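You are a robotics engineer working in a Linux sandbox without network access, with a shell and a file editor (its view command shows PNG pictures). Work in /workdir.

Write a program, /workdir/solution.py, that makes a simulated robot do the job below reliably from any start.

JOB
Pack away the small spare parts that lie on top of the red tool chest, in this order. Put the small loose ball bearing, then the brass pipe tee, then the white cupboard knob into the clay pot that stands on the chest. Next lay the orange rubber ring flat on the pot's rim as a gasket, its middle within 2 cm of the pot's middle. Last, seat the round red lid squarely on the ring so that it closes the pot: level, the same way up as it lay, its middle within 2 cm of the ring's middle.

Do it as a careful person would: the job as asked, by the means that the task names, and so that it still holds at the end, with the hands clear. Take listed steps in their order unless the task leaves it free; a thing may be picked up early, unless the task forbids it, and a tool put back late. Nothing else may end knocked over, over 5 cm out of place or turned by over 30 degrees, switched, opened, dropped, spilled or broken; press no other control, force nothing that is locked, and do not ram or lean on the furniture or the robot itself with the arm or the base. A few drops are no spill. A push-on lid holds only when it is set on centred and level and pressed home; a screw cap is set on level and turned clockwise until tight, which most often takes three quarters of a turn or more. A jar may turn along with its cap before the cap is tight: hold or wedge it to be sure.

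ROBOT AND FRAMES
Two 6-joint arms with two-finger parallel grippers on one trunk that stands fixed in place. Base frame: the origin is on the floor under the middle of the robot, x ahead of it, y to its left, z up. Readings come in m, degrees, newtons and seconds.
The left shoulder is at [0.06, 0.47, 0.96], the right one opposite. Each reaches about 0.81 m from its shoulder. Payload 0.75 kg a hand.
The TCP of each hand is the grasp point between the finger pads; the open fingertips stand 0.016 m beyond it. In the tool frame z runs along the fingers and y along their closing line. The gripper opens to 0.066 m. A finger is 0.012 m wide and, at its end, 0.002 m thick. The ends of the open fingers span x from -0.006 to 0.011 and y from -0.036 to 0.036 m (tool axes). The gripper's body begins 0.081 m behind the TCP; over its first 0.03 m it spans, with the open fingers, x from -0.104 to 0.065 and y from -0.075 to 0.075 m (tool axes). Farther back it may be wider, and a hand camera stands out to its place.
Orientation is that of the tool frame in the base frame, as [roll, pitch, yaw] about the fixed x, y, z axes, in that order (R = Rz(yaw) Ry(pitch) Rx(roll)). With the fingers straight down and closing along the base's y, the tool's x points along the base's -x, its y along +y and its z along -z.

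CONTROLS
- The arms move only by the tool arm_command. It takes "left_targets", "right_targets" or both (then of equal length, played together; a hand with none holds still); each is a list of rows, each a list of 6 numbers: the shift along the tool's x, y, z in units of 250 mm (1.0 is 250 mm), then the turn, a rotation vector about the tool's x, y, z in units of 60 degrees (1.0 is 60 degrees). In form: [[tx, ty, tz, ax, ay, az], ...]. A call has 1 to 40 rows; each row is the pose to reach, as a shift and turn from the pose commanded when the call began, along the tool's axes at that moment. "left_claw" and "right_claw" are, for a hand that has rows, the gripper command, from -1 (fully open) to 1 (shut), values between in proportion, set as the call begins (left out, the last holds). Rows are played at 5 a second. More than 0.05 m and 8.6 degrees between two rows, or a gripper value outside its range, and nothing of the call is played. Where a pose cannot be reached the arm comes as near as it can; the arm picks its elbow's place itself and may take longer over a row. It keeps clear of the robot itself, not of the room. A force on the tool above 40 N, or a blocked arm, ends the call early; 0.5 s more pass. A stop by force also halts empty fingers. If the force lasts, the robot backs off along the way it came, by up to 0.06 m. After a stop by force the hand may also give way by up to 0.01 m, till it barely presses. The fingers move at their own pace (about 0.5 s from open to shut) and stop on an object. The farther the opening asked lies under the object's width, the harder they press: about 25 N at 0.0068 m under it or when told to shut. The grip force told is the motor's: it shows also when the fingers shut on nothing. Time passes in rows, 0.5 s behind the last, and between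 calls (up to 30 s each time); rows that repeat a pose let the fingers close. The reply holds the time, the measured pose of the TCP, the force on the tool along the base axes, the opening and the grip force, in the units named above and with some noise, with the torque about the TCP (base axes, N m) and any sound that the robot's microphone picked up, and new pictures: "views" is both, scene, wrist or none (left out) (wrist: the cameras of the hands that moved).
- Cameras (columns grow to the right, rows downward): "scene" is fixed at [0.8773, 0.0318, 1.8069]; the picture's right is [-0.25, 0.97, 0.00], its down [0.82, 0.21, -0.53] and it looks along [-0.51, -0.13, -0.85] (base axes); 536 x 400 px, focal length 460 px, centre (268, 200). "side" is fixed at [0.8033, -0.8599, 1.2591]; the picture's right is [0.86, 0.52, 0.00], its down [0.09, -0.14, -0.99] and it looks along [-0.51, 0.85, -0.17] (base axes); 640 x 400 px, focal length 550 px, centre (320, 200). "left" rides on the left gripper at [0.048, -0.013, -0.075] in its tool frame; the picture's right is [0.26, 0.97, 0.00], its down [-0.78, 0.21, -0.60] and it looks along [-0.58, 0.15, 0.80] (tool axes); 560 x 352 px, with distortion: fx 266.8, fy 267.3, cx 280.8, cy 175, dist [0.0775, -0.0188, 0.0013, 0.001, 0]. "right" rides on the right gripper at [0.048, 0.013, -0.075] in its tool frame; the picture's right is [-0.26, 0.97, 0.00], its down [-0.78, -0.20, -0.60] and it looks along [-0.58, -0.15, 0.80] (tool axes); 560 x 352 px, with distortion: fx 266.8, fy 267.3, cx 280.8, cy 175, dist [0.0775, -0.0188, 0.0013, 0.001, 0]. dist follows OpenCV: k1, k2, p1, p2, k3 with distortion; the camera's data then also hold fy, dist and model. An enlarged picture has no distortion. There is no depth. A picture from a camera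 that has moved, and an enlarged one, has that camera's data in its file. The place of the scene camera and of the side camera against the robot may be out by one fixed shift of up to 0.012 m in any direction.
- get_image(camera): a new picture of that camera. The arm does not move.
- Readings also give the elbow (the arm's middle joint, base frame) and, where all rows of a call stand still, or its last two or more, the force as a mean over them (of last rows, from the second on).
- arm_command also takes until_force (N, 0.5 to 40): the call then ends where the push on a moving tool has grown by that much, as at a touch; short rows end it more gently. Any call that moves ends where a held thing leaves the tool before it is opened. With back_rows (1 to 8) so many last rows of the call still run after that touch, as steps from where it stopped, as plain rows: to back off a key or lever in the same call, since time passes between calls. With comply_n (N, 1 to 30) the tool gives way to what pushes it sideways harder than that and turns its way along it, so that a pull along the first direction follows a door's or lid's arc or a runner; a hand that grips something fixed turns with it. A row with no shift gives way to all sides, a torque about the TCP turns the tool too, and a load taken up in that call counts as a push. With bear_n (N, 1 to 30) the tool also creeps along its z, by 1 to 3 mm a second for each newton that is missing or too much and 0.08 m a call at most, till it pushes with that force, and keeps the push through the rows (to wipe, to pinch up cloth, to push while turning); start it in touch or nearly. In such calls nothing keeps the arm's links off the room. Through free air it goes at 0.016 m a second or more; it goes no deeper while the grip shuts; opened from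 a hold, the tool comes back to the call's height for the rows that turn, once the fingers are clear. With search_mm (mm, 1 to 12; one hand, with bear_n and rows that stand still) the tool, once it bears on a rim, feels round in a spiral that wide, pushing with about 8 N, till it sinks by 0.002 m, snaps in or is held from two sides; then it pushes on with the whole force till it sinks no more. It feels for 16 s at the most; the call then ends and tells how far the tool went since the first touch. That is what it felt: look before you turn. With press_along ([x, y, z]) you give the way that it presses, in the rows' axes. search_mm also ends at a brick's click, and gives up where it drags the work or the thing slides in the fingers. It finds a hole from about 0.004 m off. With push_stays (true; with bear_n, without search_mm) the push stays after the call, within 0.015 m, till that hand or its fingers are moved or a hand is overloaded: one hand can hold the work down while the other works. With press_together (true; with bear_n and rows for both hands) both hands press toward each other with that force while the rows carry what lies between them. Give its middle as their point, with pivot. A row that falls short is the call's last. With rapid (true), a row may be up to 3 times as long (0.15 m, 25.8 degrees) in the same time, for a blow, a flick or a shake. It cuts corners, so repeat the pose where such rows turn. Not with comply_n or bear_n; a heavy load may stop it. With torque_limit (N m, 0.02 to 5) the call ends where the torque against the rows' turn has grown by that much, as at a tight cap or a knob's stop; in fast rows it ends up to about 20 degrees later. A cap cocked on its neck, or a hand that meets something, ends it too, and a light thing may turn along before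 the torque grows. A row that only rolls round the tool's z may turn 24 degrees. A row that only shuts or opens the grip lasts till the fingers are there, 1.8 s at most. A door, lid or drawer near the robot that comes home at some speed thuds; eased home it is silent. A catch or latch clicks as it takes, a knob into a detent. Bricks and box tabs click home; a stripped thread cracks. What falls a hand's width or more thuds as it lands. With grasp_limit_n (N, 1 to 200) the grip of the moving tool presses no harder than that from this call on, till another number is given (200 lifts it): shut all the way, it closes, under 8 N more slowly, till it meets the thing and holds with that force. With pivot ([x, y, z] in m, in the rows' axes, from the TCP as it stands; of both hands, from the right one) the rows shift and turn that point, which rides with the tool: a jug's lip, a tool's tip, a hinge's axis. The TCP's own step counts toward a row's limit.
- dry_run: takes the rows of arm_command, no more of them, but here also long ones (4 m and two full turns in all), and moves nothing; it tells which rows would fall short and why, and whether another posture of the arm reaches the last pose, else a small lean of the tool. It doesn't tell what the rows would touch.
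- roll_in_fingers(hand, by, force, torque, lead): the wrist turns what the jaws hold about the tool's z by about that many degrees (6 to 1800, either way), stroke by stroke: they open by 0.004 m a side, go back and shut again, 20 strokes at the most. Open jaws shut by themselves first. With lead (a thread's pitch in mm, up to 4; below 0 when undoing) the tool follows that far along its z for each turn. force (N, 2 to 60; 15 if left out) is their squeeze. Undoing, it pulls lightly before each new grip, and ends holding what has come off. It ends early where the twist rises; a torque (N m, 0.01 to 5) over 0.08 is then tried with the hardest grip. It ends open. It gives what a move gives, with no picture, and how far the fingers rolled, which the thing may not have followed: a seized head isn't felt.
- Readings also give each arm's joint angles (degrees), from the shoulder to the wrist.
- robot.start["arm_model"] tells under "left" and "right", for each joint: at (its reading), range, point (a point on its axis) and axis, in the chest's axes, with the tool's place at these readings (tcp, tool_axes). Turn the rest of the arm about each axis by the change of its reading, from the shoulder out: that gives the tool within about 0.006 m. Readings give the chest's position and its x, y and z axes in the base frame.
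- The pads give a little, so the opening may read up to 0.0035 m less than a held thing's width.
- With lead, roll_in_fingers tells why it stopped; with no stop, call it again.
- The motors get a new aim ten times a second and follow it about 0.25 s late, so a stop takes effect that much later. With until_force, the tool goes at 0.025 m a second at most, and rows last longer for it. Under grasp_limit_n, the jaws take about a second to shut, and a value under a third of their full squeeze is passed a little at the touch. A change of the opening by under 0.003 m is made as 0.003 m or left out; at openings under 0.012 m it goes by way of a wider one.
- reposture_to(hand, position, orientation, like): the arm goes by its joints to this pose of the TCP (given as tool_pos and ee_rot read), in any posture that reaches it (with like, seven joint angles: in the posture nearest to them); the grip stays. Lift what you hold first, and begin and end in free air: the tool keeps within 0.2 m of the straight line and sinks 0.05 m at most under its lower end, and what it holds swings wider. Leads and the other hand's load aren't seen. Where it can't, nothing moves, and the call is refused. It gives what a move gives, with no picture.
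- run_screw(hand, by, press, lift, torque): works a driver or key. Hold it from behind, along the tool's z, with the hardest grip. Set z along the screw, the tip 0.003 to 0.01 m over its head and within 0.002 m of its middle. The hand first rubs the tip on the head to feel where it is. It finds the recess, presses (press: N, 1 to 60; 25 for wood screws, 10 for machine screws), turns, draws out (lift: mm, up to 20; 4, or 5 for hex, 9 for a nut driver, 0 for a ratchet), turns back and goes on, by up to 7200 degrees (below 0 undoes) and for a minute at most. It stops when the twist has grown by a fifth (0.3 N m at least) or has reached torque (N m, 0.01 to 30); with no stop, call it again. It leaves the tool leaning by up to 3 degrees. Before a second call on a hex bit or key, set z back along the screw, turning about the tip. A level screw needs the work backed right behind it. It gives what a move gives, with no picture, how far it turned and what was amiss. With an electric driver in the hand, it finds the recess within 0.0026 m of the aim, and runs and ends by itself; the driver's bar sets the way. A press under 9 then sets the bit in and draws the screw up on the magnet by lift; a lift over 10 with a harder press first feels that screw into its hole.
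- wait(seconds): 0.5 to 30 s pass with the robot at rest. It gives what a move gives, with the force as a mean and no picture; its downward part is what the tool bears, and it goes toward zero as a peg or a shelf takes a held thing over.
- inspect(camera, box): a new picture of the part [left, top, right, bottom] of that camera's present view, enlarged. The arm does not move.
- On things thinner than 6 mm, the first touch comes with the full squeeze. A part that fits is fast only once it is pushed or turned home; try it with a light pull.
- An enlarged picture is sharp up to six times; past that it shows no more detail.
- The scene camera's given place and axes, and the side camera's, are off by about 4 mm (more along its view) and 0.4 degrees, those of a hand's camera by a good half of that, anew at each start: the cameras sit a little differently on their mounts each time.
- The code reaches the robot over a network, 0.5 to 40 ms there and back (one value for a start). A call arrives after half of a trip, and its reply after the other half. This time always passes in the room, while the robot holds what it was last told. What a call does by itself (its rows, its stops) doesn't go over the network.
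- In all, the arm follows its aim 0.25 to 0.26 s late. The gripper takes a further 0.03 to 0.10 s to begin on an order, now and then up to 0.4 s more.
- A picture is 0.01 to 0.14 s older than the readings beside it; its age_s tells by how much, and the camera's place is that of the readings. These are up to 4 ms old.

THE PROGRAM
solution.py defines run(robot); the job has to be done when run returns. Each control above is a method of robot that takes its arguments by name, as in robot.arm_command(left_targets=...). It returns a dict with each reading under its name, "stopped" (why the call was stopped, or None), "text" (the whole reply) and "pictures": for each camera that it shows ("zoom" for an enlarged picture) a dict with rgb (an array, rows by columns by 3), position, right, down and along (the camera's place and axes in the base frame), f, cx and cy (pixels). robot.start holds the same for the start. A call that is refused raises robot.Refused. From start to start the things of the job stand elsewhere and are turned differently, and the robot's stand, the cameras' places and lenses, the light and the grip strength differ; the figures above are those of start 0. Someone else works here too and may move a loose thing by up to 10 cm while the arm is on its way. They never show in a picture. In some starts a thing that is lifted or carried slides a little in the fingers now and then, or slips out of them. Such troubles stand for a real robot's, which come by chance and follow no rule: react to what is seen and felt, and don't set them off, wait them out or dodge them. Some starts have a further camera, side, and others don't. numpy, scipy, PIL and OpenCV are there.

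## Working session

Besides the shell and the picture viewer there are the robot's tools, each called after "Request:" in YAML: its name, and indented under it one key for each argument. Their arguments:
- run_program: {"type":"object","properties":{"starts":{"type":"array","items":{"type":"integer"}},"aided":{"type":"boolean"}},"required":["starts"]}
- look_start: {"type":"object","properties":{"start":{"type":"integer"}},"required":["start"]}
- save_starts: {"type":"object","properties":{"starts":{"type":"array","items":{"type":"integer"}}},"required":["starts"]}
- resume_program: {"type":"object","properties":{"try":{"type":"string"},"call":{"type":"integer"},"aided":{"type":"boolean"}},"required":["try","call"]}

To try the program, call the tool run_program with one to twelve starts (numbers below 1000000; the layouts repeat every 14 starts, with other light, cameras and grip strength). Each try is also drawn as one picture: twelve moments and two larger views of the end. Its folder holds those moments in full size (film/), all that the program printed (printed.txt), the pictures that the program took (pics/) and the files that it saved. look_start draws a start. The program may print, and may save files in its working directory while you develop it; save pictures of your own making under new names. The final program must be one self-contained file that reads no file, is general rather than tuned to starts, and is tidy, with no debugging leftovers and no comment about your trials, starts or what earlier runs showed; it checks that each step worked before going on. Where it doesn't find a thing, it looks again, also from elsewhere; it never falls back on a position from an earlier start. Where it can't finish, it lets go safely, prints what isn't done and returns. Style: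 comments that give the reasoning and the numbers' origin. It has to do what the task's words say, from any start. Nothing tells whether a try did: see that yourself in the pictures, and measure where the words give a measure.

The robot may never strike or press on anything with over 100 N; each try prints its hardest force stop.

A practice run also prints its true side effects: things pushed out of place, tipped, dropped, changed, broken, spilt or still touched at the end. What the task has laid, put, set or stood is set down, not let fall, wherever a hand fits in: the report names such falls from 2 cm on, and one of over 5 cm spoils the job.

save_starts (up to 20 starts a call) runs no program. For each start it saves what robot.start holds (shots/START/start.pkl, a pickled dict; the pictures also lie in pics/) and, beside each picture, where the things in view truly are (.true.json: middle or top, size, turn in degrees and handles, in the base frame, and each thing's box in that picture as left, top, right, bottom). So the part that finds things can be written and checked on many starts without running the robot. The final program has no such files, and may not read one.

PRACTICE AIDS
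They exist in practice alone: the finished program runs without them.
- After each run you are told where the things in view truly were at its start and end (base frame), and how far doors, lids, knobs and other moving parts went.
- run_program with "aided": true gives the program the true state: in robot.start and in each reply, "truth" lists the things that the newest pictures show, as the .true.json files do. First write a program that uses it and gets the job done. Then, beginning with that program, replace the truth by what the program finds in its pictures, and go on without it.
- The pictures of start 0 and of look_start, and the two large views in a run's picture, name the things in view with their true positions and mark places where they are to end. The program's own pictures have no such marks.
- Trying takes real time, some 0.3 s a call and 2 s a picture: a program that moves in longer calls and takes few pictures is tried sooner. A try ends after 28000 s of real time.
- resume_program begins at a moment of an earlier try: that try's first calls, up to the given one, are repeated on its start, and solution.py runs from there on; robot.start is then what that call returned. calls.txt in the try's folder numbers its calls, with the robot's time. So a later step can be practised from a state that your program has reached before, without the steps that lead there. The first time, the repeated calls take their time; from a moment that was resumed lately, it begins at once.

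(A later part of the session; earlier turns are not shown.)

```bash
cd /workdir; ls; ls dev; wc -l dev/p*.py; cat dev/p1_base.py
```

```text
__pycache__
dev
pics
runs
shots
solution.py
start0
base0.py
build.sh
cases.py
fit0.py
geo.py
kin.py
mont.py
p1_base.py
p2_vision.py
p3_arm.py
p4_plan.py
p5_job.py
p7_peep.py
p8_drop.py
p9_log.py
replay.py
replay_h.py
slides.py
slips.py
sub.py
testdet.py
testfind.py
testfing.py
testfp.py
testlost.py
testq.py
testtee.py
testtrack.py
truth.py
zoomlog.py
  323 dev/p1_base.py
  713 dev/p2_vision.py
  160 dev/p3_arm.py
  181 dev/p4_plan.py
  541 dev/p5_job.py
   19 dev/p7_peep.py
   18 dev/p8_drop.py
   26 dev/p9_log.py
 1981 total
"""Put the bearing, the tee and the knob into the clay pot; close it with the ring and the lid.

The arms' readings are off by degrees and the cameras' places by millimetres, while the lid
overlaps the ring by 2 mm. So every picture is fitted with the outlines of the things, and one
Kalman filter draws from these fits where the things are and how arms and cameras are off.
All motion is planned in that corrected frame. Units are metres and radians; shapes are in mm.
"""
from dataclasses import dataclass
from itertools import chain, product

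import cv2
import numpy as np
from scipy.spatial.transform import Rotation

MM = 1e-3
DEG = np.pi / 180
UP = np.array([0.0, 0.0, 1.0])
ROUND = np.arange(0, 360, 10) * DEG

# The chest's top, measured in enlarged pictures: a dark mat inside a red border.
TOP = 0.898
MAT_SIZE = np.array([0.410, 0.639])
BORDER = 0.014


class Trouble(Exception):
    """The present attempt has failed; another one may work."""


class Slip(Trouble):
    """The hand has lost what it held."""


class GiveUp(Exception):
    """The job cannot be finished."""


# ---------------------------------------------------------------- geometry

def turn_x(a):
    c, s = np.cos(a), np.sin(a)
    return np.array([[1.0, 0, 0], [0, c, -s], [0, s, c]])


def turn_y(a):
    c, s = np.cos(a), np.sin(a)
    return np.array([[c, 0, s], [0, 1.0, 0], [-s, 0, c]])


def turn_z(a):
    c, s = np.cos(a), np.sin(a)
    return np.array([[c, -s, 0], [s, c, 0], [0, 0, 1.0]])


def turn(vector):
    return cv2.Rodrigues(np.array(vector, float))[0]


def turn_vector(matrix):
    return Rotation.from_matrix(matrix).as_rotvec()


def wrap(angle):
    return (angle + np.pi) % (2 * np.pi) - np.pi


def norm(vector, axis=None):
    return np.linalg.norm(vector, axis=axis)


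@dataclass(eq=False)
class Pose:
    """A frame: its origin p and its axes, the columns of R."""
    p: np.ndarray
    R: np.ndarray

    def __call__(self, points):
        return points @ self.R.T + self.p

    def __mul__(self, other):
        return Pose(self(other.p), self.R @ other.R)

    def inverse(self):
        return Pose(-self.R.T @ self.p, self.R.T)

    def shifted(self, shift):
        return Pose(self.p + shift, self.R)

    def nudged(self, error):
        """Shifted by error[:3] and turned about its own origin by error[3:]."""
        return Pose(self.p + error[:3], turn(error[3:]) @ self.R)

    def toward(self, other, part):
        return Pose(self.p + part * (other.p - self.p),
                    turn(part * turn_vector(other.R @ self.R.T)) @ self.R)


BASE = Pose(np.zeros(3), np.eye(3))


def free_twists(axes, origin):
    """Rows (velocity at the base's origin, spin) for three shifts and three turns about origin."""
    return np.block([[axes.T, np.zeros((3, 3))], [np.cross(origin, axes.T), axes.T]])


# ---------------------------------------------------------------- the arms' geometry

# From the task's text and robot.start["arm_model"].
SHOULDERS = {"left": np.array([0.06, 0.47, 0.96]), "right": np.array([0.06, -0.47, 0.96])}
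UPPER_ARM, FOREARM, HAND_LENGTH = 0.3059, 0.300, 0.1998
TOOL_AXES = np.array([[0, 0, 1.0], [0, 1, 0], [-1, 0, 0]])
FULL_GAP = 0.066

# Joints as counted here: waist, shoulder (down from level), elbow (from straight), forearm
# roll, wrist bend, hand roll. The limits keep well inside the true ones, and the wrist stays
# 8 mm short of the stretched arm's length, near which the arm no longer follows a pose.
JOINT_LOW = np.array([-120, -125, 0, -80, 15, -150]) * DEG
JOINT_HIGH = np.array([120, -12, 150, 80, 119, 150]) * DEG
REACH = UPPER_ARM + FOREARM - 0.008


def forward(side, q):
    """The tool's pose, the joints' axes and a point on each axis."""
    waist = turn_z(q[0])
    upper = waist @ turn_y(q[1])
    fore = upper @ turn_y(q[2])
    rolled = fore @ turn_x(q[3])
    hand = rolled @ turn_y(q[4]) @ turn_x(q[5])
    shoulder = SHOULDERS[side]
    elbow = shoulder + UPPER_ARM * upper[:, 0]
    wrist = elbow + FOREARM * fore[:, 0]
    axes = np.array([UP, upper[:, 1], fore[:, 1], fore[:, 0], rolled[:, 1], hand[:, 0]])
    points = np.array([shoulder, shoulder, elbow, wrist, wrist, wrist])
    return Pose(wrist + HAND_LENGTH * hand[:, 0], hand @ TOOL_AXES), axes, points


def inverse(side, tool):
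    """Joints for a tool pose, elbow up; out of reach the elbow comes out straight."""
    wrist = tool.p - HAND_LENGTH * tool.R[:, 2] - SHOULDERS[side]
    cos = (wrist @ wrist - UPPER_ARM ** 2 - FOREARM ** 2) / (2 * UPPER_ARM * FOREARM)
    elbow = np.arccos(min(max(cos, -1), 1))
    waist = np.arctan2(wrist[1], wrist[0])
    shoulder = -(np.arctan2(wrist[2], np.hypot(wrist[0], wrist[1]))
                 + np.arctan2(FOREARM * np.sin(elbow), UPPER_ARM + FOREARM * np.cos(elbow)))
    rest = (turn_z(waist) @ turn_y(shoulder + elbow)).T @ tool.R @ TOOL_AXES.T
    return np.array([waist, shoulder, elbow, np.arctan2(rest[1, 0], -rest[2, 0]),
                     np.arccos(min(max(rest[0, 0], -1), 1)), np.arctan2(rest[0, 1], rest[0, 2])])


def hand_axes(heading, tilt):
    """Fingers down, leaning by tilt toward heading. The closing line stays level."""
    return turn_z(heading) @ turn_y(-tilt) @ np.diag([-1.0, 1, -1])


def heading_from(side, point):
    return np.arctan2(point[1] - SHOULDERS[side][1], point[0] - SHOULDERS[side][0])


# A finger as the hand's camera shows it (tool axes, mm, y counted from its inner tip): a wedge
# whose end lies 4 mm off the tool's axis, and a rounded block behind it.
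WEDGE_END = np.array([[x, y, 16] for x in (-1.0, 9.1) for y in (-0.1, 1.5)])
WEDGE_ROOT = np.array([[x, y, -31.2] for x in (-18.8, 17.8) for y in (4.8, 24.1)])
FINGER_BLOCK = np.array(
    [[18 + 10.6 * np.cos(a), y, -50.4 + 10.6 * np.sin(a)]
     for a in np.arange(-60, 91, 30) * DEG for y in (6, 28)]
    + [[-27, y, -48] for y in (6, 28)] + WEDGE_ROOT.tolist())
TIP = np.array([4.0, 0, 16]) * MM
EYE = np.array([48.0, 0, -75]) * MM     # the hand's camera, from the task's text


def both_fingers(points, gap):
    one = points * MM + [0, gap / 2, 0]
    return [one, one * [1, -1, 1]]


def finger_hulls(gap):
    return both_fingers(np.vstack([WEDGE_END, WEDGE_ROOT]), gap) + both_fingers(FINGER_BLOCK, gap)


def grid(xs, ys, z):
    return np.array([[x, y, z] for x in xs for y in ys], float)


# Points on the hand for clearance tests. The body's spans are the task's: the fingers' rail,
# the camera and the housing opposite it.
FINGER_SKIN = np.vstack(
    [WEDGE_END + t * (WEDGE_ROOT - WEDGE_END) for t in np.linspace(0, 1, 13)]
    + [[[x, y + t * dy, 16 - 47.2 * t]] for t in np.linspace(0, 1, 7)
       for x, y, dy in ((4 - 4.5 * t, 1.5, 22.6), (4 - 4.5 * t, -0.1, 4.9))]
    + [FINGER_BLOCK, grid((-20, 0, 20), (7, 28), -65)])
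BODY_SKIN = MM * np.vstack([grid((-22, 0, 22), np.linspace(-75, 75, 11), -81),
                            grid((36, 52, 68), (-26, -9, 9, 26), -68),
                            grid((-104, -84, -63, -42), (-26, 0, 26), -85)])


def hand_skin(gap):
    return np.vstack(both_fingers(FINGER_SKIN, gap) + [BODY_SKIN])


# ---------------------------------------------------------------- the things' shapes

def circle(radius, z, n=32):
    a = np.arange(n) * 2 * np.pi / n
    return MM * np.column_stack([radius * np.cos(a), radius * np.sin(a), np.full(n, z)])


def lathe(*profile, n=32):
    """A convex solid of revolution through the given (radius, height) pairs."""
    return np.vstack([circle(radius, z, n) for radius, z in profile])


def lying(radius, start, end, axis, centre):
    """A cylinder along x (axis 0) or y (axis 1)."""
    points = lathe((radius, start), (radius, end), n=20)
    return points[:, [2, 0, 1] if axis == 0 else [0, 2, 1]] + MM * np.array(centre)


@dataclass
class Figure:
    """A union of convex point sets, perhaps with a round hole (its upper and lower circle)."""
    hulls: list
    hole: tuple = None
    through: bool = True

    def moved(self, pose):
        return Figure([*map(pose, self.hulls)], self.hole and [*map(pose, self.hole)], self.through)


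@dataclass
class Span:
    """Where the fingers can close across a thing: the middle, the closing line and the width."""
    middle: np.ndarray
    across: np.ndarray
    width: float


def spans_round(radius, z, width):
    """Spans along radii, their middles that far from the axis."""
    return [Span(MM * (radius * turn_z(a)[0] + z * UP), turn_z(a)[0], MM * width)
            for a in ROUND if radius or a < np.pi]


@dataclass(eq=False)
class Kind:
    name: str
    body: Figure            # what it hides in a picture
    colour: str
    posts: list             # upright cylinders round it, to keep clear of: x, y, radius, height
    spans: list = ()
    sink: float = 5.5       # how far the fingertips go below a span's middle
    marks: list = ()        # the faces that show the colour, where that isn't the whole body
    yaws: tuple = (0.0,)
    detail: float = 0.0     # px per mm that a picture needs to show it
    least_fit: float = 0.75     # share of the outline that has to fit where it is newly found
    upright: Pose = BASE    # in a toppled posture: the frame of the usual one
    wobble: float = 0.0     # degrees by which its tilt may differ

    def figure(self, pose, eye):
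        """What shows the colour from there."""
        return min(self.marks or [self.body], key=lambda f: norm(pose(f.hulls[0]).mean(0) - eye))


# All sizes were measured in enlarged pictures; each origin is the middle of the thing's foot.
POT_HEIGHT, POT_MOUTH, POT_RIM = 0.072, 0.0345, 0.0415
POT_FLOOR, POT_FLOOR_RADIUS = 0.005, 0.0235
RING_HEIGHT = 0.003
YAWS = np.arange(0, 360, 15) * DEG
POT = Kind("clay pot",
           Figure([lathe((41.5, 59.4), (41.5, 71), (40.5, 72)), lathe((26.7, 0), (37.9, 60))],
                  (circle(35, 72, 40), circle(34.2, 67, 40)), through=False),
           "orange", [(0, 0, 42, 72)], least_fit=0.6)
# Ring and lid are wider than the hand opens, and are taken by their walls.
RING = Kind("rubber ring",
            Figure([lathe((39.8, 0), (39.8, 3))], (circle(31, 3, 40), circle(31, 0, 40))),
            "orange", [(0, 0, 40, 3)], spans_round(35.5, 1.5, 9), sink=2.5, least_fit=0.6)
LID = Kind("red lid", Figure([lathe((33.7, 0), (33.7, 10))]),
           "red", [(0, 0, 34, 10)], spans_round(33, 5, 1), sink=3.5, least_fit=0.6)
# The bearing's steel mirrors the mat, so it is known by its red seals.
BEARING = Kind("ball bearing", Figure([lathe((13.3, 0), (13.3, 10), n=24)]),
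               "red", [(0, 0, 13, 10)], spans_round(0, 5, 26), sink=3, detail=0.9,
               marks=[Figure([circle(10.4, z, 24)], (circle(7, z, 20),) * 2) for z in (0.4, 9.6)])
# The tee is taken by its flat ends, from which it can't be squeezed out.
TEE = Kind("pipe tee",
           Figure([lying(9, -17, 17, 0, (0, -6.5, 9)), lying(9, -6.5, 15.5, 1, (0, 0, 9))]),
           "gold", [(-9, -6.5, 11, 18), (9, -6.5, 11, 18), (0, 7, 11, 18)],
           [Span(MM * np.array([0, 0, 9]), np.array([0, 1, 0]), 0.031),
            Span(MM * np.array([0, -6.5, 9]), np.array([1, 0, 0]), 0.034)],
           yaws=YAWS, detail=0.8)
KNOB = Kind("cupboard knob",
            Figure([lathe((11, 0), (15.5, 4.5), (15, 9.5), (7, 14), n=20),
                    lathe((7, 14), (8, 24), n=20)]),
            "white", [(0, 0, 16, 12), (0, 0, 8, 24)], spans_round(0, 7.5, 31), detail=0.8)
BLOCK = Kind("bearing block",
             Figure([MM * np.vstack([grid((-55, 55), (-20, 20), z) for z in (0, 12)]),
                     lying(30, -15, 15, 1, (0, 0, 34))]),
             "green", [(-15, 0, 23, 62), (15, 0, 23, 62), (0, 0, 18, 75),
                       (-38, 0, 27, 13), (38, 0, 27, 13)], yaws=ROUND[:18], least_fit=0.55)


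def toppled(kind, axes, yaws, wobble=0.0):
    """A kind turned into another posture, with the spans that are still about level."""
    points = np.vstack(kind.body.hulls) @ axes.T
    low, high = points.min(0), points.max(0)
    move = Pose(-np.append((low + high)[:2] / 2, low[2]), axes)
    radius = norm((points + move.p)[:, :2], 1).max()
    spans = [Span(move(span.middle), axes @ span.across, span.width) for span in kind.spans]
    return Kind(kind.name, kind.body.moved(move), kind.colour,
                [(0, 0, radius / MM, (high - low)[2] / MM)],
                [span for span in spans if abs(span.across[2]) < 0.13],
                marks=[mark.moved(move) for mark in kind.marks],
                yaws=yaws, detail=kind.detail, upright=move, wobble=wobble)


# How a thing may come to rest after a fall: the ring propped up on another thing; the bearing on
# edge; the tee on its back, its branch or an end; the knob on its stem, or on its side, where
# the stem points down by 26 degrees.
TOPPLED = {
    RING: [toppled(RING, turn_y(tilt * DEG), YAWS[::1 + (tilt < 30)], wobble=5)
           for tilt in (10, 25, 40, 55, 70)],
    BEARING: [toppled(BEARING, turn_y(90 * DEG), YAWS[:12])],
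    TEE: [toppled(TEE, turn_x(90 * DEG), YAWS[:12]), toppled(TEE, turn_x(-90 * DEG), YAWS[:12]),
          toppled(TEE, turn_y(90 * DEG), YAWS)],
    KNOB: [toppled(KNOB, turn_y(180 * DEG), YAWS[:1]), toppled(KNOB, turn_y(116 * DEG), YAWS)]}
```

```bash
cd /workdir; cat dev/p3_arm.py
```

```text
# ---------------------------------------------------------------- moving an arm

class Arm:
    """Moves an arm to true poses, allowing for its joints' offsets and friction."""

    # Friction lets each joint trail its command by this much, whichever way it last went
    # (measured in free air). Commands lead by as much.
    PLAY = np.array([0.17, 1.05, 0.36, 0.17, 0.35, 0.15]) * DEG
    # Fixed offsets of the joints: the hand is off by degrees, the fingertips by millimetres.
    OFFSETS = np.array([1.2, 0.8, 0.8, 3.0, 2.0, 3.0]) * DEG
    # What these don't explain (backlash, bending) changes over some degrees of travel.
    WANDER = np.array([0.10, 0.08, 0.10, 0.30, 0.25, 0.25]) * DEG

    def __init__(self, name, robot, world):
        self.name, self.robot, self.world, self.belief = name, robot, world, world.belief
        self.offsets = self.belief.add(self.OFFSETS)
        self.wander = self.belief.add(self.WANDER)
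        self.sag = self.belief.add([1.0 * DEG])
        self.mount = self.belief.add([2.5 * MM] * 3 + [0.25 * DEG] * 3)
        self.read(robot.start)
        self.aim = self.joints.copy()   # the joints last commanded
        self.lead = np.zeros(6)         # the part of the aim that is there for friction
        self.bias = np.zeros(6)         # the part that is there for sag
        self.stopped = None

    def read(self, reply):
        axes = Rotation.from_euler("xyz", reply[self.name + "_ee_rot"], degrees=True).as_matrix()
        self.joints = inverse(self.name, Pose(np.array(reply[self.name + "_tool_pos"]), axes))
        self.gap = max(reply[self.name + "_finger_gap"], 0.0)

    def lever(self, q):
        """How far the wrist stands out beyond its usual 0.5 m; the shoulder sags by that."""
        return UPPER_ARM * np.cos(q[1]) + FOREARM * np.cos(q[1] + q[2]) - 0.5

    def error(self, q, x):
        error = x[self.offsets] + x[self.wander]
        error[1] += x[self.sag][0] * self.lever(q)
        return error

    def true_tool(self, q, x):
        """The tool's true pose at these readings, and how each error moves it."""
        tool, axes, points = forward(self.name, q + self.error(q, x))
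        twists = np.zeros((len(x), 6))
        twists[self.offsets] = twists[self.wander] = np.hstack([np.cross(points, axes), axes])
        twists[self.sag] = twists[self.offsets][1] * self.lever(q)
        return tool, twists

    def camera(self, view, x):
        tool, twists = self.true_tool(view.joints[self], x)
        mount = forward(self.name, view.joints[self])[0].inverse() * view.given
        pose = tool * mount.nudged(x[self.mount])
        twists[self.mount] = free_twists(tool.R, pose.p)
        return pose, twists

    @property
    def tool(self):
        return self.tool_at(self.joints)

    def tool_at(self, q):
        return forward(self.name, q + self.error(q, self.belief.mean))[0]

    def joints_for(self, tool):
        q = inverse(self.name, tool)
        return q - self.error(q, self.belief.mean)

    def reaches(self, tool, spare=0.0):
        if norm(tool.p - HAND_LENGTH * tool.R[:, 2] - SHOULDERS[self.name]) > REACH - spare:
            return False
        q = inverse(self.name, tool)
        return bool(np.all(q > JOINT_LOW) and np.all(q < JOINT_HIGH))

    def send(self, aims, gap=None, look=False):
        """Play joint aims as rows. Gives the hand's view at the end if look is set."""
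        start = forward(self.name, self.aim)[0].inverse()
        steps = [start * forward(self.name, q)[0] for q in aims]
        call = {self.name + "_targets": [
            [*map(float, step.p / 0.25), *map(float, turn_vector(step.R) / (60 * DEG))]
            for step in steps]}
        if gap is not None:
            call[self.name + "_claw"] = float(np.clip(1 - 2 * gap / FULL_GAP, -1, 1))
        if look:
            call["views"] = "wrist"
        reply = self.robot.arm_command(**call)
        before = self.joints
        for arm in self.world.arms:
            arm.read(reply)
        self.belief.fade(self.wander, np.exp(-norm(self.joints - before) / (25 * DEG)),
                         np.diag(self.WANDER ** 2))
        self.aim = aims[-1]
        self.stopped = reply["stopped"] or ("out of reach" in reply["text"] and "out of reach")
        if self.stopped:
            # After a stop the commanded pose is the measured one.
            self.aim = self.joints
        return View(reply["pictures"][self.name], self, self.world.arms) if look else None

    def follow(self, path, gap=None, look=False, touching=False, stalls=0):
        """Go through joint readings, one a row. If touching, falling short is to be expected."""
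        aims, last = [self.aim], self.joints
        for q in path:
            # A joint that is to turn by 0.1 degrees or more gets its whole lead.
            self.lead = np.clip(self.lead + (q - last) * self.PLAY / (0.05 * DEG),
                                -self.PLAY, self.PLAY)
            aim, last = q + self.bias + self.lead, q
            step = forward(self.name, aims[-1])[0].inverse() * forward(self.name, aim)[0]
            # A row may span 50 mm and 8.6 degrees.
            rows = int(max(norm(step.p) / 0.042, norm(turn_vector(step.R)) / (7.2 * DEG))) + 1
            aims += list(np.linspace(aims[-1], aim, rows * (1 + stalls) + 1)[1:])
        # Pictures lag by up to 0.14 s, so the hand has to be at rest by then.
        aims = aims[1:] + aims[-1:] * 2
        view = None
        while aims:
            rows, aims = aims[:40], aims[40:]
            view = self.send(rows, gap, look and not aims)
            if not self.stopped:
                continue
            if "left the tool" in self.stopped:
                raise Slip("it has slipped out of the fingers")
            # On a long arm the joints' friction alone can read as 40 N. So the move goes on more
            # slowly, unless the hand stalls three times in one place.
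            done = int(np.argmin(norm(np.array(path) - self.joints, 1)))
            if "force" not in self.stopped or (stalls == 2 and not done):
                raise Trouble(f"the {self.name} arm was {self.stopped}")
            return self.follow(path[done:], gap, look, touching, 1 if done else stalls + 1)
        if not touching:
            self.bias += 0.8 * np.clip(path[-1] - self.joints, -1.5 * DEG, 1.5 * DEG)
        return view

    def line(self, goal, speed, **how):
        """Go straight to a true pose at that speed (m/s), slowing toward the end."""
        start = self.tool
        span = max(norm(goal.p - start.p), 0.2 * norm(turn_vector(goal.R @ start.R.T)))
        rows = int(1.25 * span / (0.2 * speed)) + 1
        parts = np.sin(np.linspace(0, 1, rows + 1)[1:] * 1.25) / np.sin(1.25)
        poses = [start.toward(goal, part) for part in parts]
        if inverse(self.name, goal)[2] < 8 * DEG:
            raise Trouble(f"a pose is out of the {self.name} arm's reach")
        return self.follow([self.joints_for(pose) for pose in poses], **how)

    def arrive(self, goal, speed, tolerance=0.002, **how):
        """Go straight to a pose, and make up for it where friction has held the hand back."""
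        for _ in range(3):
            view = self.line(goal, speed, **how)
            if norm(self.tool(TIP) - goal(TIP)) < tolerance:
                break
        return view

    def bear_down(self, goal, speed):
        """Aim ever lower than a pose until the hand falls 4 mm short, so that it is sure to rest
        on what is under it. The arm gives 0.5 N for each mm."""
        for depth in (0.005, 0.008, 0.011):
            aim = goal.shifted(-depth * UP)
            self.line(aim, speed, touching=True)
            if (self.tool.p - aim.p)[2] > 0.004:
                break

    def set_gap(self, gap, look=False):
        """Move the fingers alone; the arm keeps its aim, and so its push."""
        return self.send([self.aim] * 4, gap, look)
```

```bash
cd /workdir; cat dev/p4_plan.py
```

```text
# ---------------------------------------------------------------- planning

# An empty hand's tips travel this high, well over the closed pot's 85 mm.
CRUISE = TOP + 0.12


def tips_at(point, axes):
    return Pose(point - axes @ TIP, axes)


def strain(arm, tool, spare=0.003):
    """A cost for a pose: twisted wrists and a stretched elbow follow their commands worst."""
    if not arm.reaches(tool, spare):
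        return np.inf
    q = inverse(arm.name, tool) / DEG
    return abs(q[3]) / 40 + abs(q[5]) / 90 + 2 * ramp(q[2], 38, 20)


def lifted(arm, tool, height, spare=0.0):
    """The pose that much higher, and nearer the shoulder where the reach asks it."""
    pose = tool.shifted(height * UP)
    inward = -turn_z(heading_from(arm.name, pose.p))[:, 0]
    for _ in range(50):
        if arm.reaches(pose, spare):
            break
        pose = pose.shifted(0.002 * inward)
    return pose


def drawn_back(arm, tool, distance):
    """The pose that far back along the fingers; the farther, the less stretched the arm."""
    return lifted(arm, tool.shifted(-distance * tool.R[:, 2]), 0, min(0.2 * distance, 0.015))


def hover(arm, tool):
    """The pose at cruising height from which the fingers point at their goal."""
    return drawn_back(arm, tool, max(CRUISE - tool(TIP)[2], 0) / max(-tool.R[2, 2], 0.5))


def posts_of(things):
    """Rows of x, y, radius and top."""
    rows = [[*thing.pose(MM * np.array([x, y, 0.0]))[:2], MM * radius, thing.pose.p[2] + MM * top]
            for thing in things for x, y, radius, top in thing.kind.posts]
    return np.array(rows + [[0, 0, 0, 0]])


def clearance(points, posts):
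    beside = norm(points[:, None, :2] - posts[:, :2], 2) - posts[:, 2]
    return np.maximum(beside, points[:, None, 2] - posts[:, 3]).min()


def lift_needed(points, posts):
    """How much higher points have to be to pass safely: 30 mm over the mat, which clears any
    small part that someone puts there, and 20 mm over and beside the posts, with ramps."""
    beside = norm(points[:, None, :2] - posts[:, :2], 2) - posts[:, 2]
    floor = np.max(posts[:, 3] + 0.02 - 1.5 * np.maximum(beside - 0.02, 0), 1)
    return np.max(np.maximum(floor, TOP + 0.03) - points[:, 2])


def tool_on(kind, span, side, tilt):
    """The tool's pose, in the thing's frame, that takes it across a span from either side."""
    axes = hand_axes(np.arctan2(span.across[1], span.across[0]) + side * np.pi / 2, tilt)
    # A leaning fingertip (10 mm wide) leads with its corner, and holds a low wall by that alone.
    corner = axes[:, 0] * 5 * MM * np.clip(tilt / (25 * DEG), -1, 1)
    if kind not in (RING, LID):
        corner[:2] = 0
    return tips_at(span.middle - kind.sink * MM * UP - corner, axes)


@dataclass
class Grip:
    arm: Arm
    local: Pose     # the tool in the thing's frame
    width: float

    @property
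    def opening(self):
        """8 mm to spare on either side."""
        return self.width + 0.016


def crowding(arm, tool, gap, posts):
    """A cost for how near the posts and the mat come to the hand on its way down to a pose."""
    high = hover(arm, tool)
    if not (arm.reaches(high) and arm.reaches(tool.shifted(0.012 * UP))):
        return np.inf
    skin = hand_skin(gap)
    way = np.vstack([tool.toward(high, part)(skin) for part in np.linspace(0, 1, 6)])
    room = min(clearance(way, posts), tool(BODY_SKIN)[:, 2].min() - TOP - 0.004)
    return 6 * ramp(room, 0.014, 0.002) if room > 0.002 else np.inf


def plan_grip(arms, kind, pose, posts, onward=lambda grip, tilt: 0):
    """The cheapest grip that is within reach and clear of the posts, or None.
    onward(grip, tilt) is the cost of what is to follow it."""
    options = []
    # Where there are few spans to choose from, the hand may also have to lean backward.
    tilts = np.arange(-24 if len(kind.spans) < 3 else 0, 45, 4) * DEG
    for arm, span, side, tilt in product(arms, kind.spans, (-1, 1), tilts):
        grip = Grip(arm, tool_on(kind, span, side, tilt), span.width)
        cost = abs(tilt) / (10 * DEG) + strain(arm, pose * grip.local)
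        if cost < np.inf:
            options.append((cost, grip, tilt))
    best = (np.inf, None)
    for cost, grip, tilt in sorted(options, key=lambda option: option[0]):
        if cost >= best[0]:
            break
        cost += onward(grip, tilt)
        if cost >= best[0]:
            continue
        goal = pose * grip.local
        # The camera should see the thing on the way in, from 50 mm off.
        sight = clearance(np.linspace(pose.p + 0.01 * UP, goal(EYE - 0.05 * UP), 12), posts)
        cost += crowding(grip.arm, goal, grip.opening, posts) + 3 * (sight < 0.004)
        if cost < best[0]:
            best = (cost, grip)
    return best[1]


def plan_level(arm, held, centre, spare, extra=lambda tool: 0):
    """The cost and the easiest tool pose, or None, that lays a held thing level at centre."""
    tools = [Pose(centre, turn_z(yaw)) * held.inverse() for yaw in ROUND]
    costs = [strain(arm, tool.shifted(0.012 * UP), spare) + extra(tool)
             if arm.reaches(tool) else np.inf for tool in tools]
    return min(costs), tools[int(np.argmin(costs))] if min(costs) < np.inf else None


def plan_view(arm, point):
    """The pose from which the hand's camera looks most steeply down at a point, or None."""
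    # Here in the tool's frame the point shows clear of the fingers, which stay at cruising height.
    spot = np.array([-0.03, 0, 0.14])
    best = (np.inf, None)
    for tilt, roll in product(np.arange(-20, 37, 4) * DEG, np.arange(-135, 136, 45) * DEG):
        axes = hand_axes(heading_from(arm.name, point), tilt) @ turn_z(roll)
        tool = Pose(point - axes @ spot, axes)
        cost = norm((tool(EYE) - point)[:2]) + 0.01 * strain(arm, tool)
        if cost < best[0] and tool(TIP)[2] > CRUISE - 0.005:
            best = (cost, tool)
    return best[1]


def lean_to_reach(arm, point):
    """The least tilt with which the fingertips reach a point, heading straight out."""
    for tilt in np.arange(0, 46, 3) * DEG:
        if arm.reaches(tips_at(point, hand_axes(heading_from(arm.name, point), tilt)), 0.008):
            return tilt
    return np.inf


def plan_drop(arm, load, gap, pot, lowest, posts):
    """The tool's pose that takes a load (points in the tool's frame) deepest into the pot, but no
    lower than lowest, with room to open to gap. None if there is none. As the pot widens upward,
    the way down to that pose is free as well."""
    rim = pot + POT_HEIGHT * UP
    points = np.vstack([hand_skin(gap), load])
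    best = (np.inf, None)
    for heading in heading_from(arm.name, pot) + np.array([0, -15, 15]) * DEG:
        for tilt in np.arange(0, 41, 4) * DEG:
            axes = hand_axes(heading, tilt)
            turned = (points - TIP) @ axes.T
            depths = np.arange(-30, 50)[:, None] * MM * axes[:, 2]
            for shift in np.arange(-16, 9, 2) * MM:
                tips = shift * turn_z(heading)[:, 0] + depths
                at = turned + tips[:, None]
                radius, z = norm(at[..., :2], 2), at[..., 2]
                wall = np.interp(z, [POT_FLOOR - POT_HEIGHT, 0], [POT_FLOOR_RADIUS, POT_MOUTH])
                # 2.5 mm is twice what the hand misses its aim by.
                hits = (z < 2.5 * MM) & (radius > wall - 2.5 * MM) & (radius < 0.046)
                bottom = rim[2] + z[:, -len(load):].min(1)
                stop = np.argmax(hits.any(1) | (bottom < lowest)) - 1
                cost = bottom[stop] + 0.1 * MM * tilt / DEG
                if stop < 0 or tips[stop, 2] > -0.005 or cost >= best[0]:
                    continue
                tool = tips_at(rim + tips[stop], axes)
                cost += MM * strain(arm, tool)
                if (cost < best[0] and arm.reaches(tool.shifted(-0.04 * axes[:, 2]))
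                        and clearance(tool(BODY_SKIN), posts) > 0.005):
                    best = (cost, tool)
    return best[1]
```

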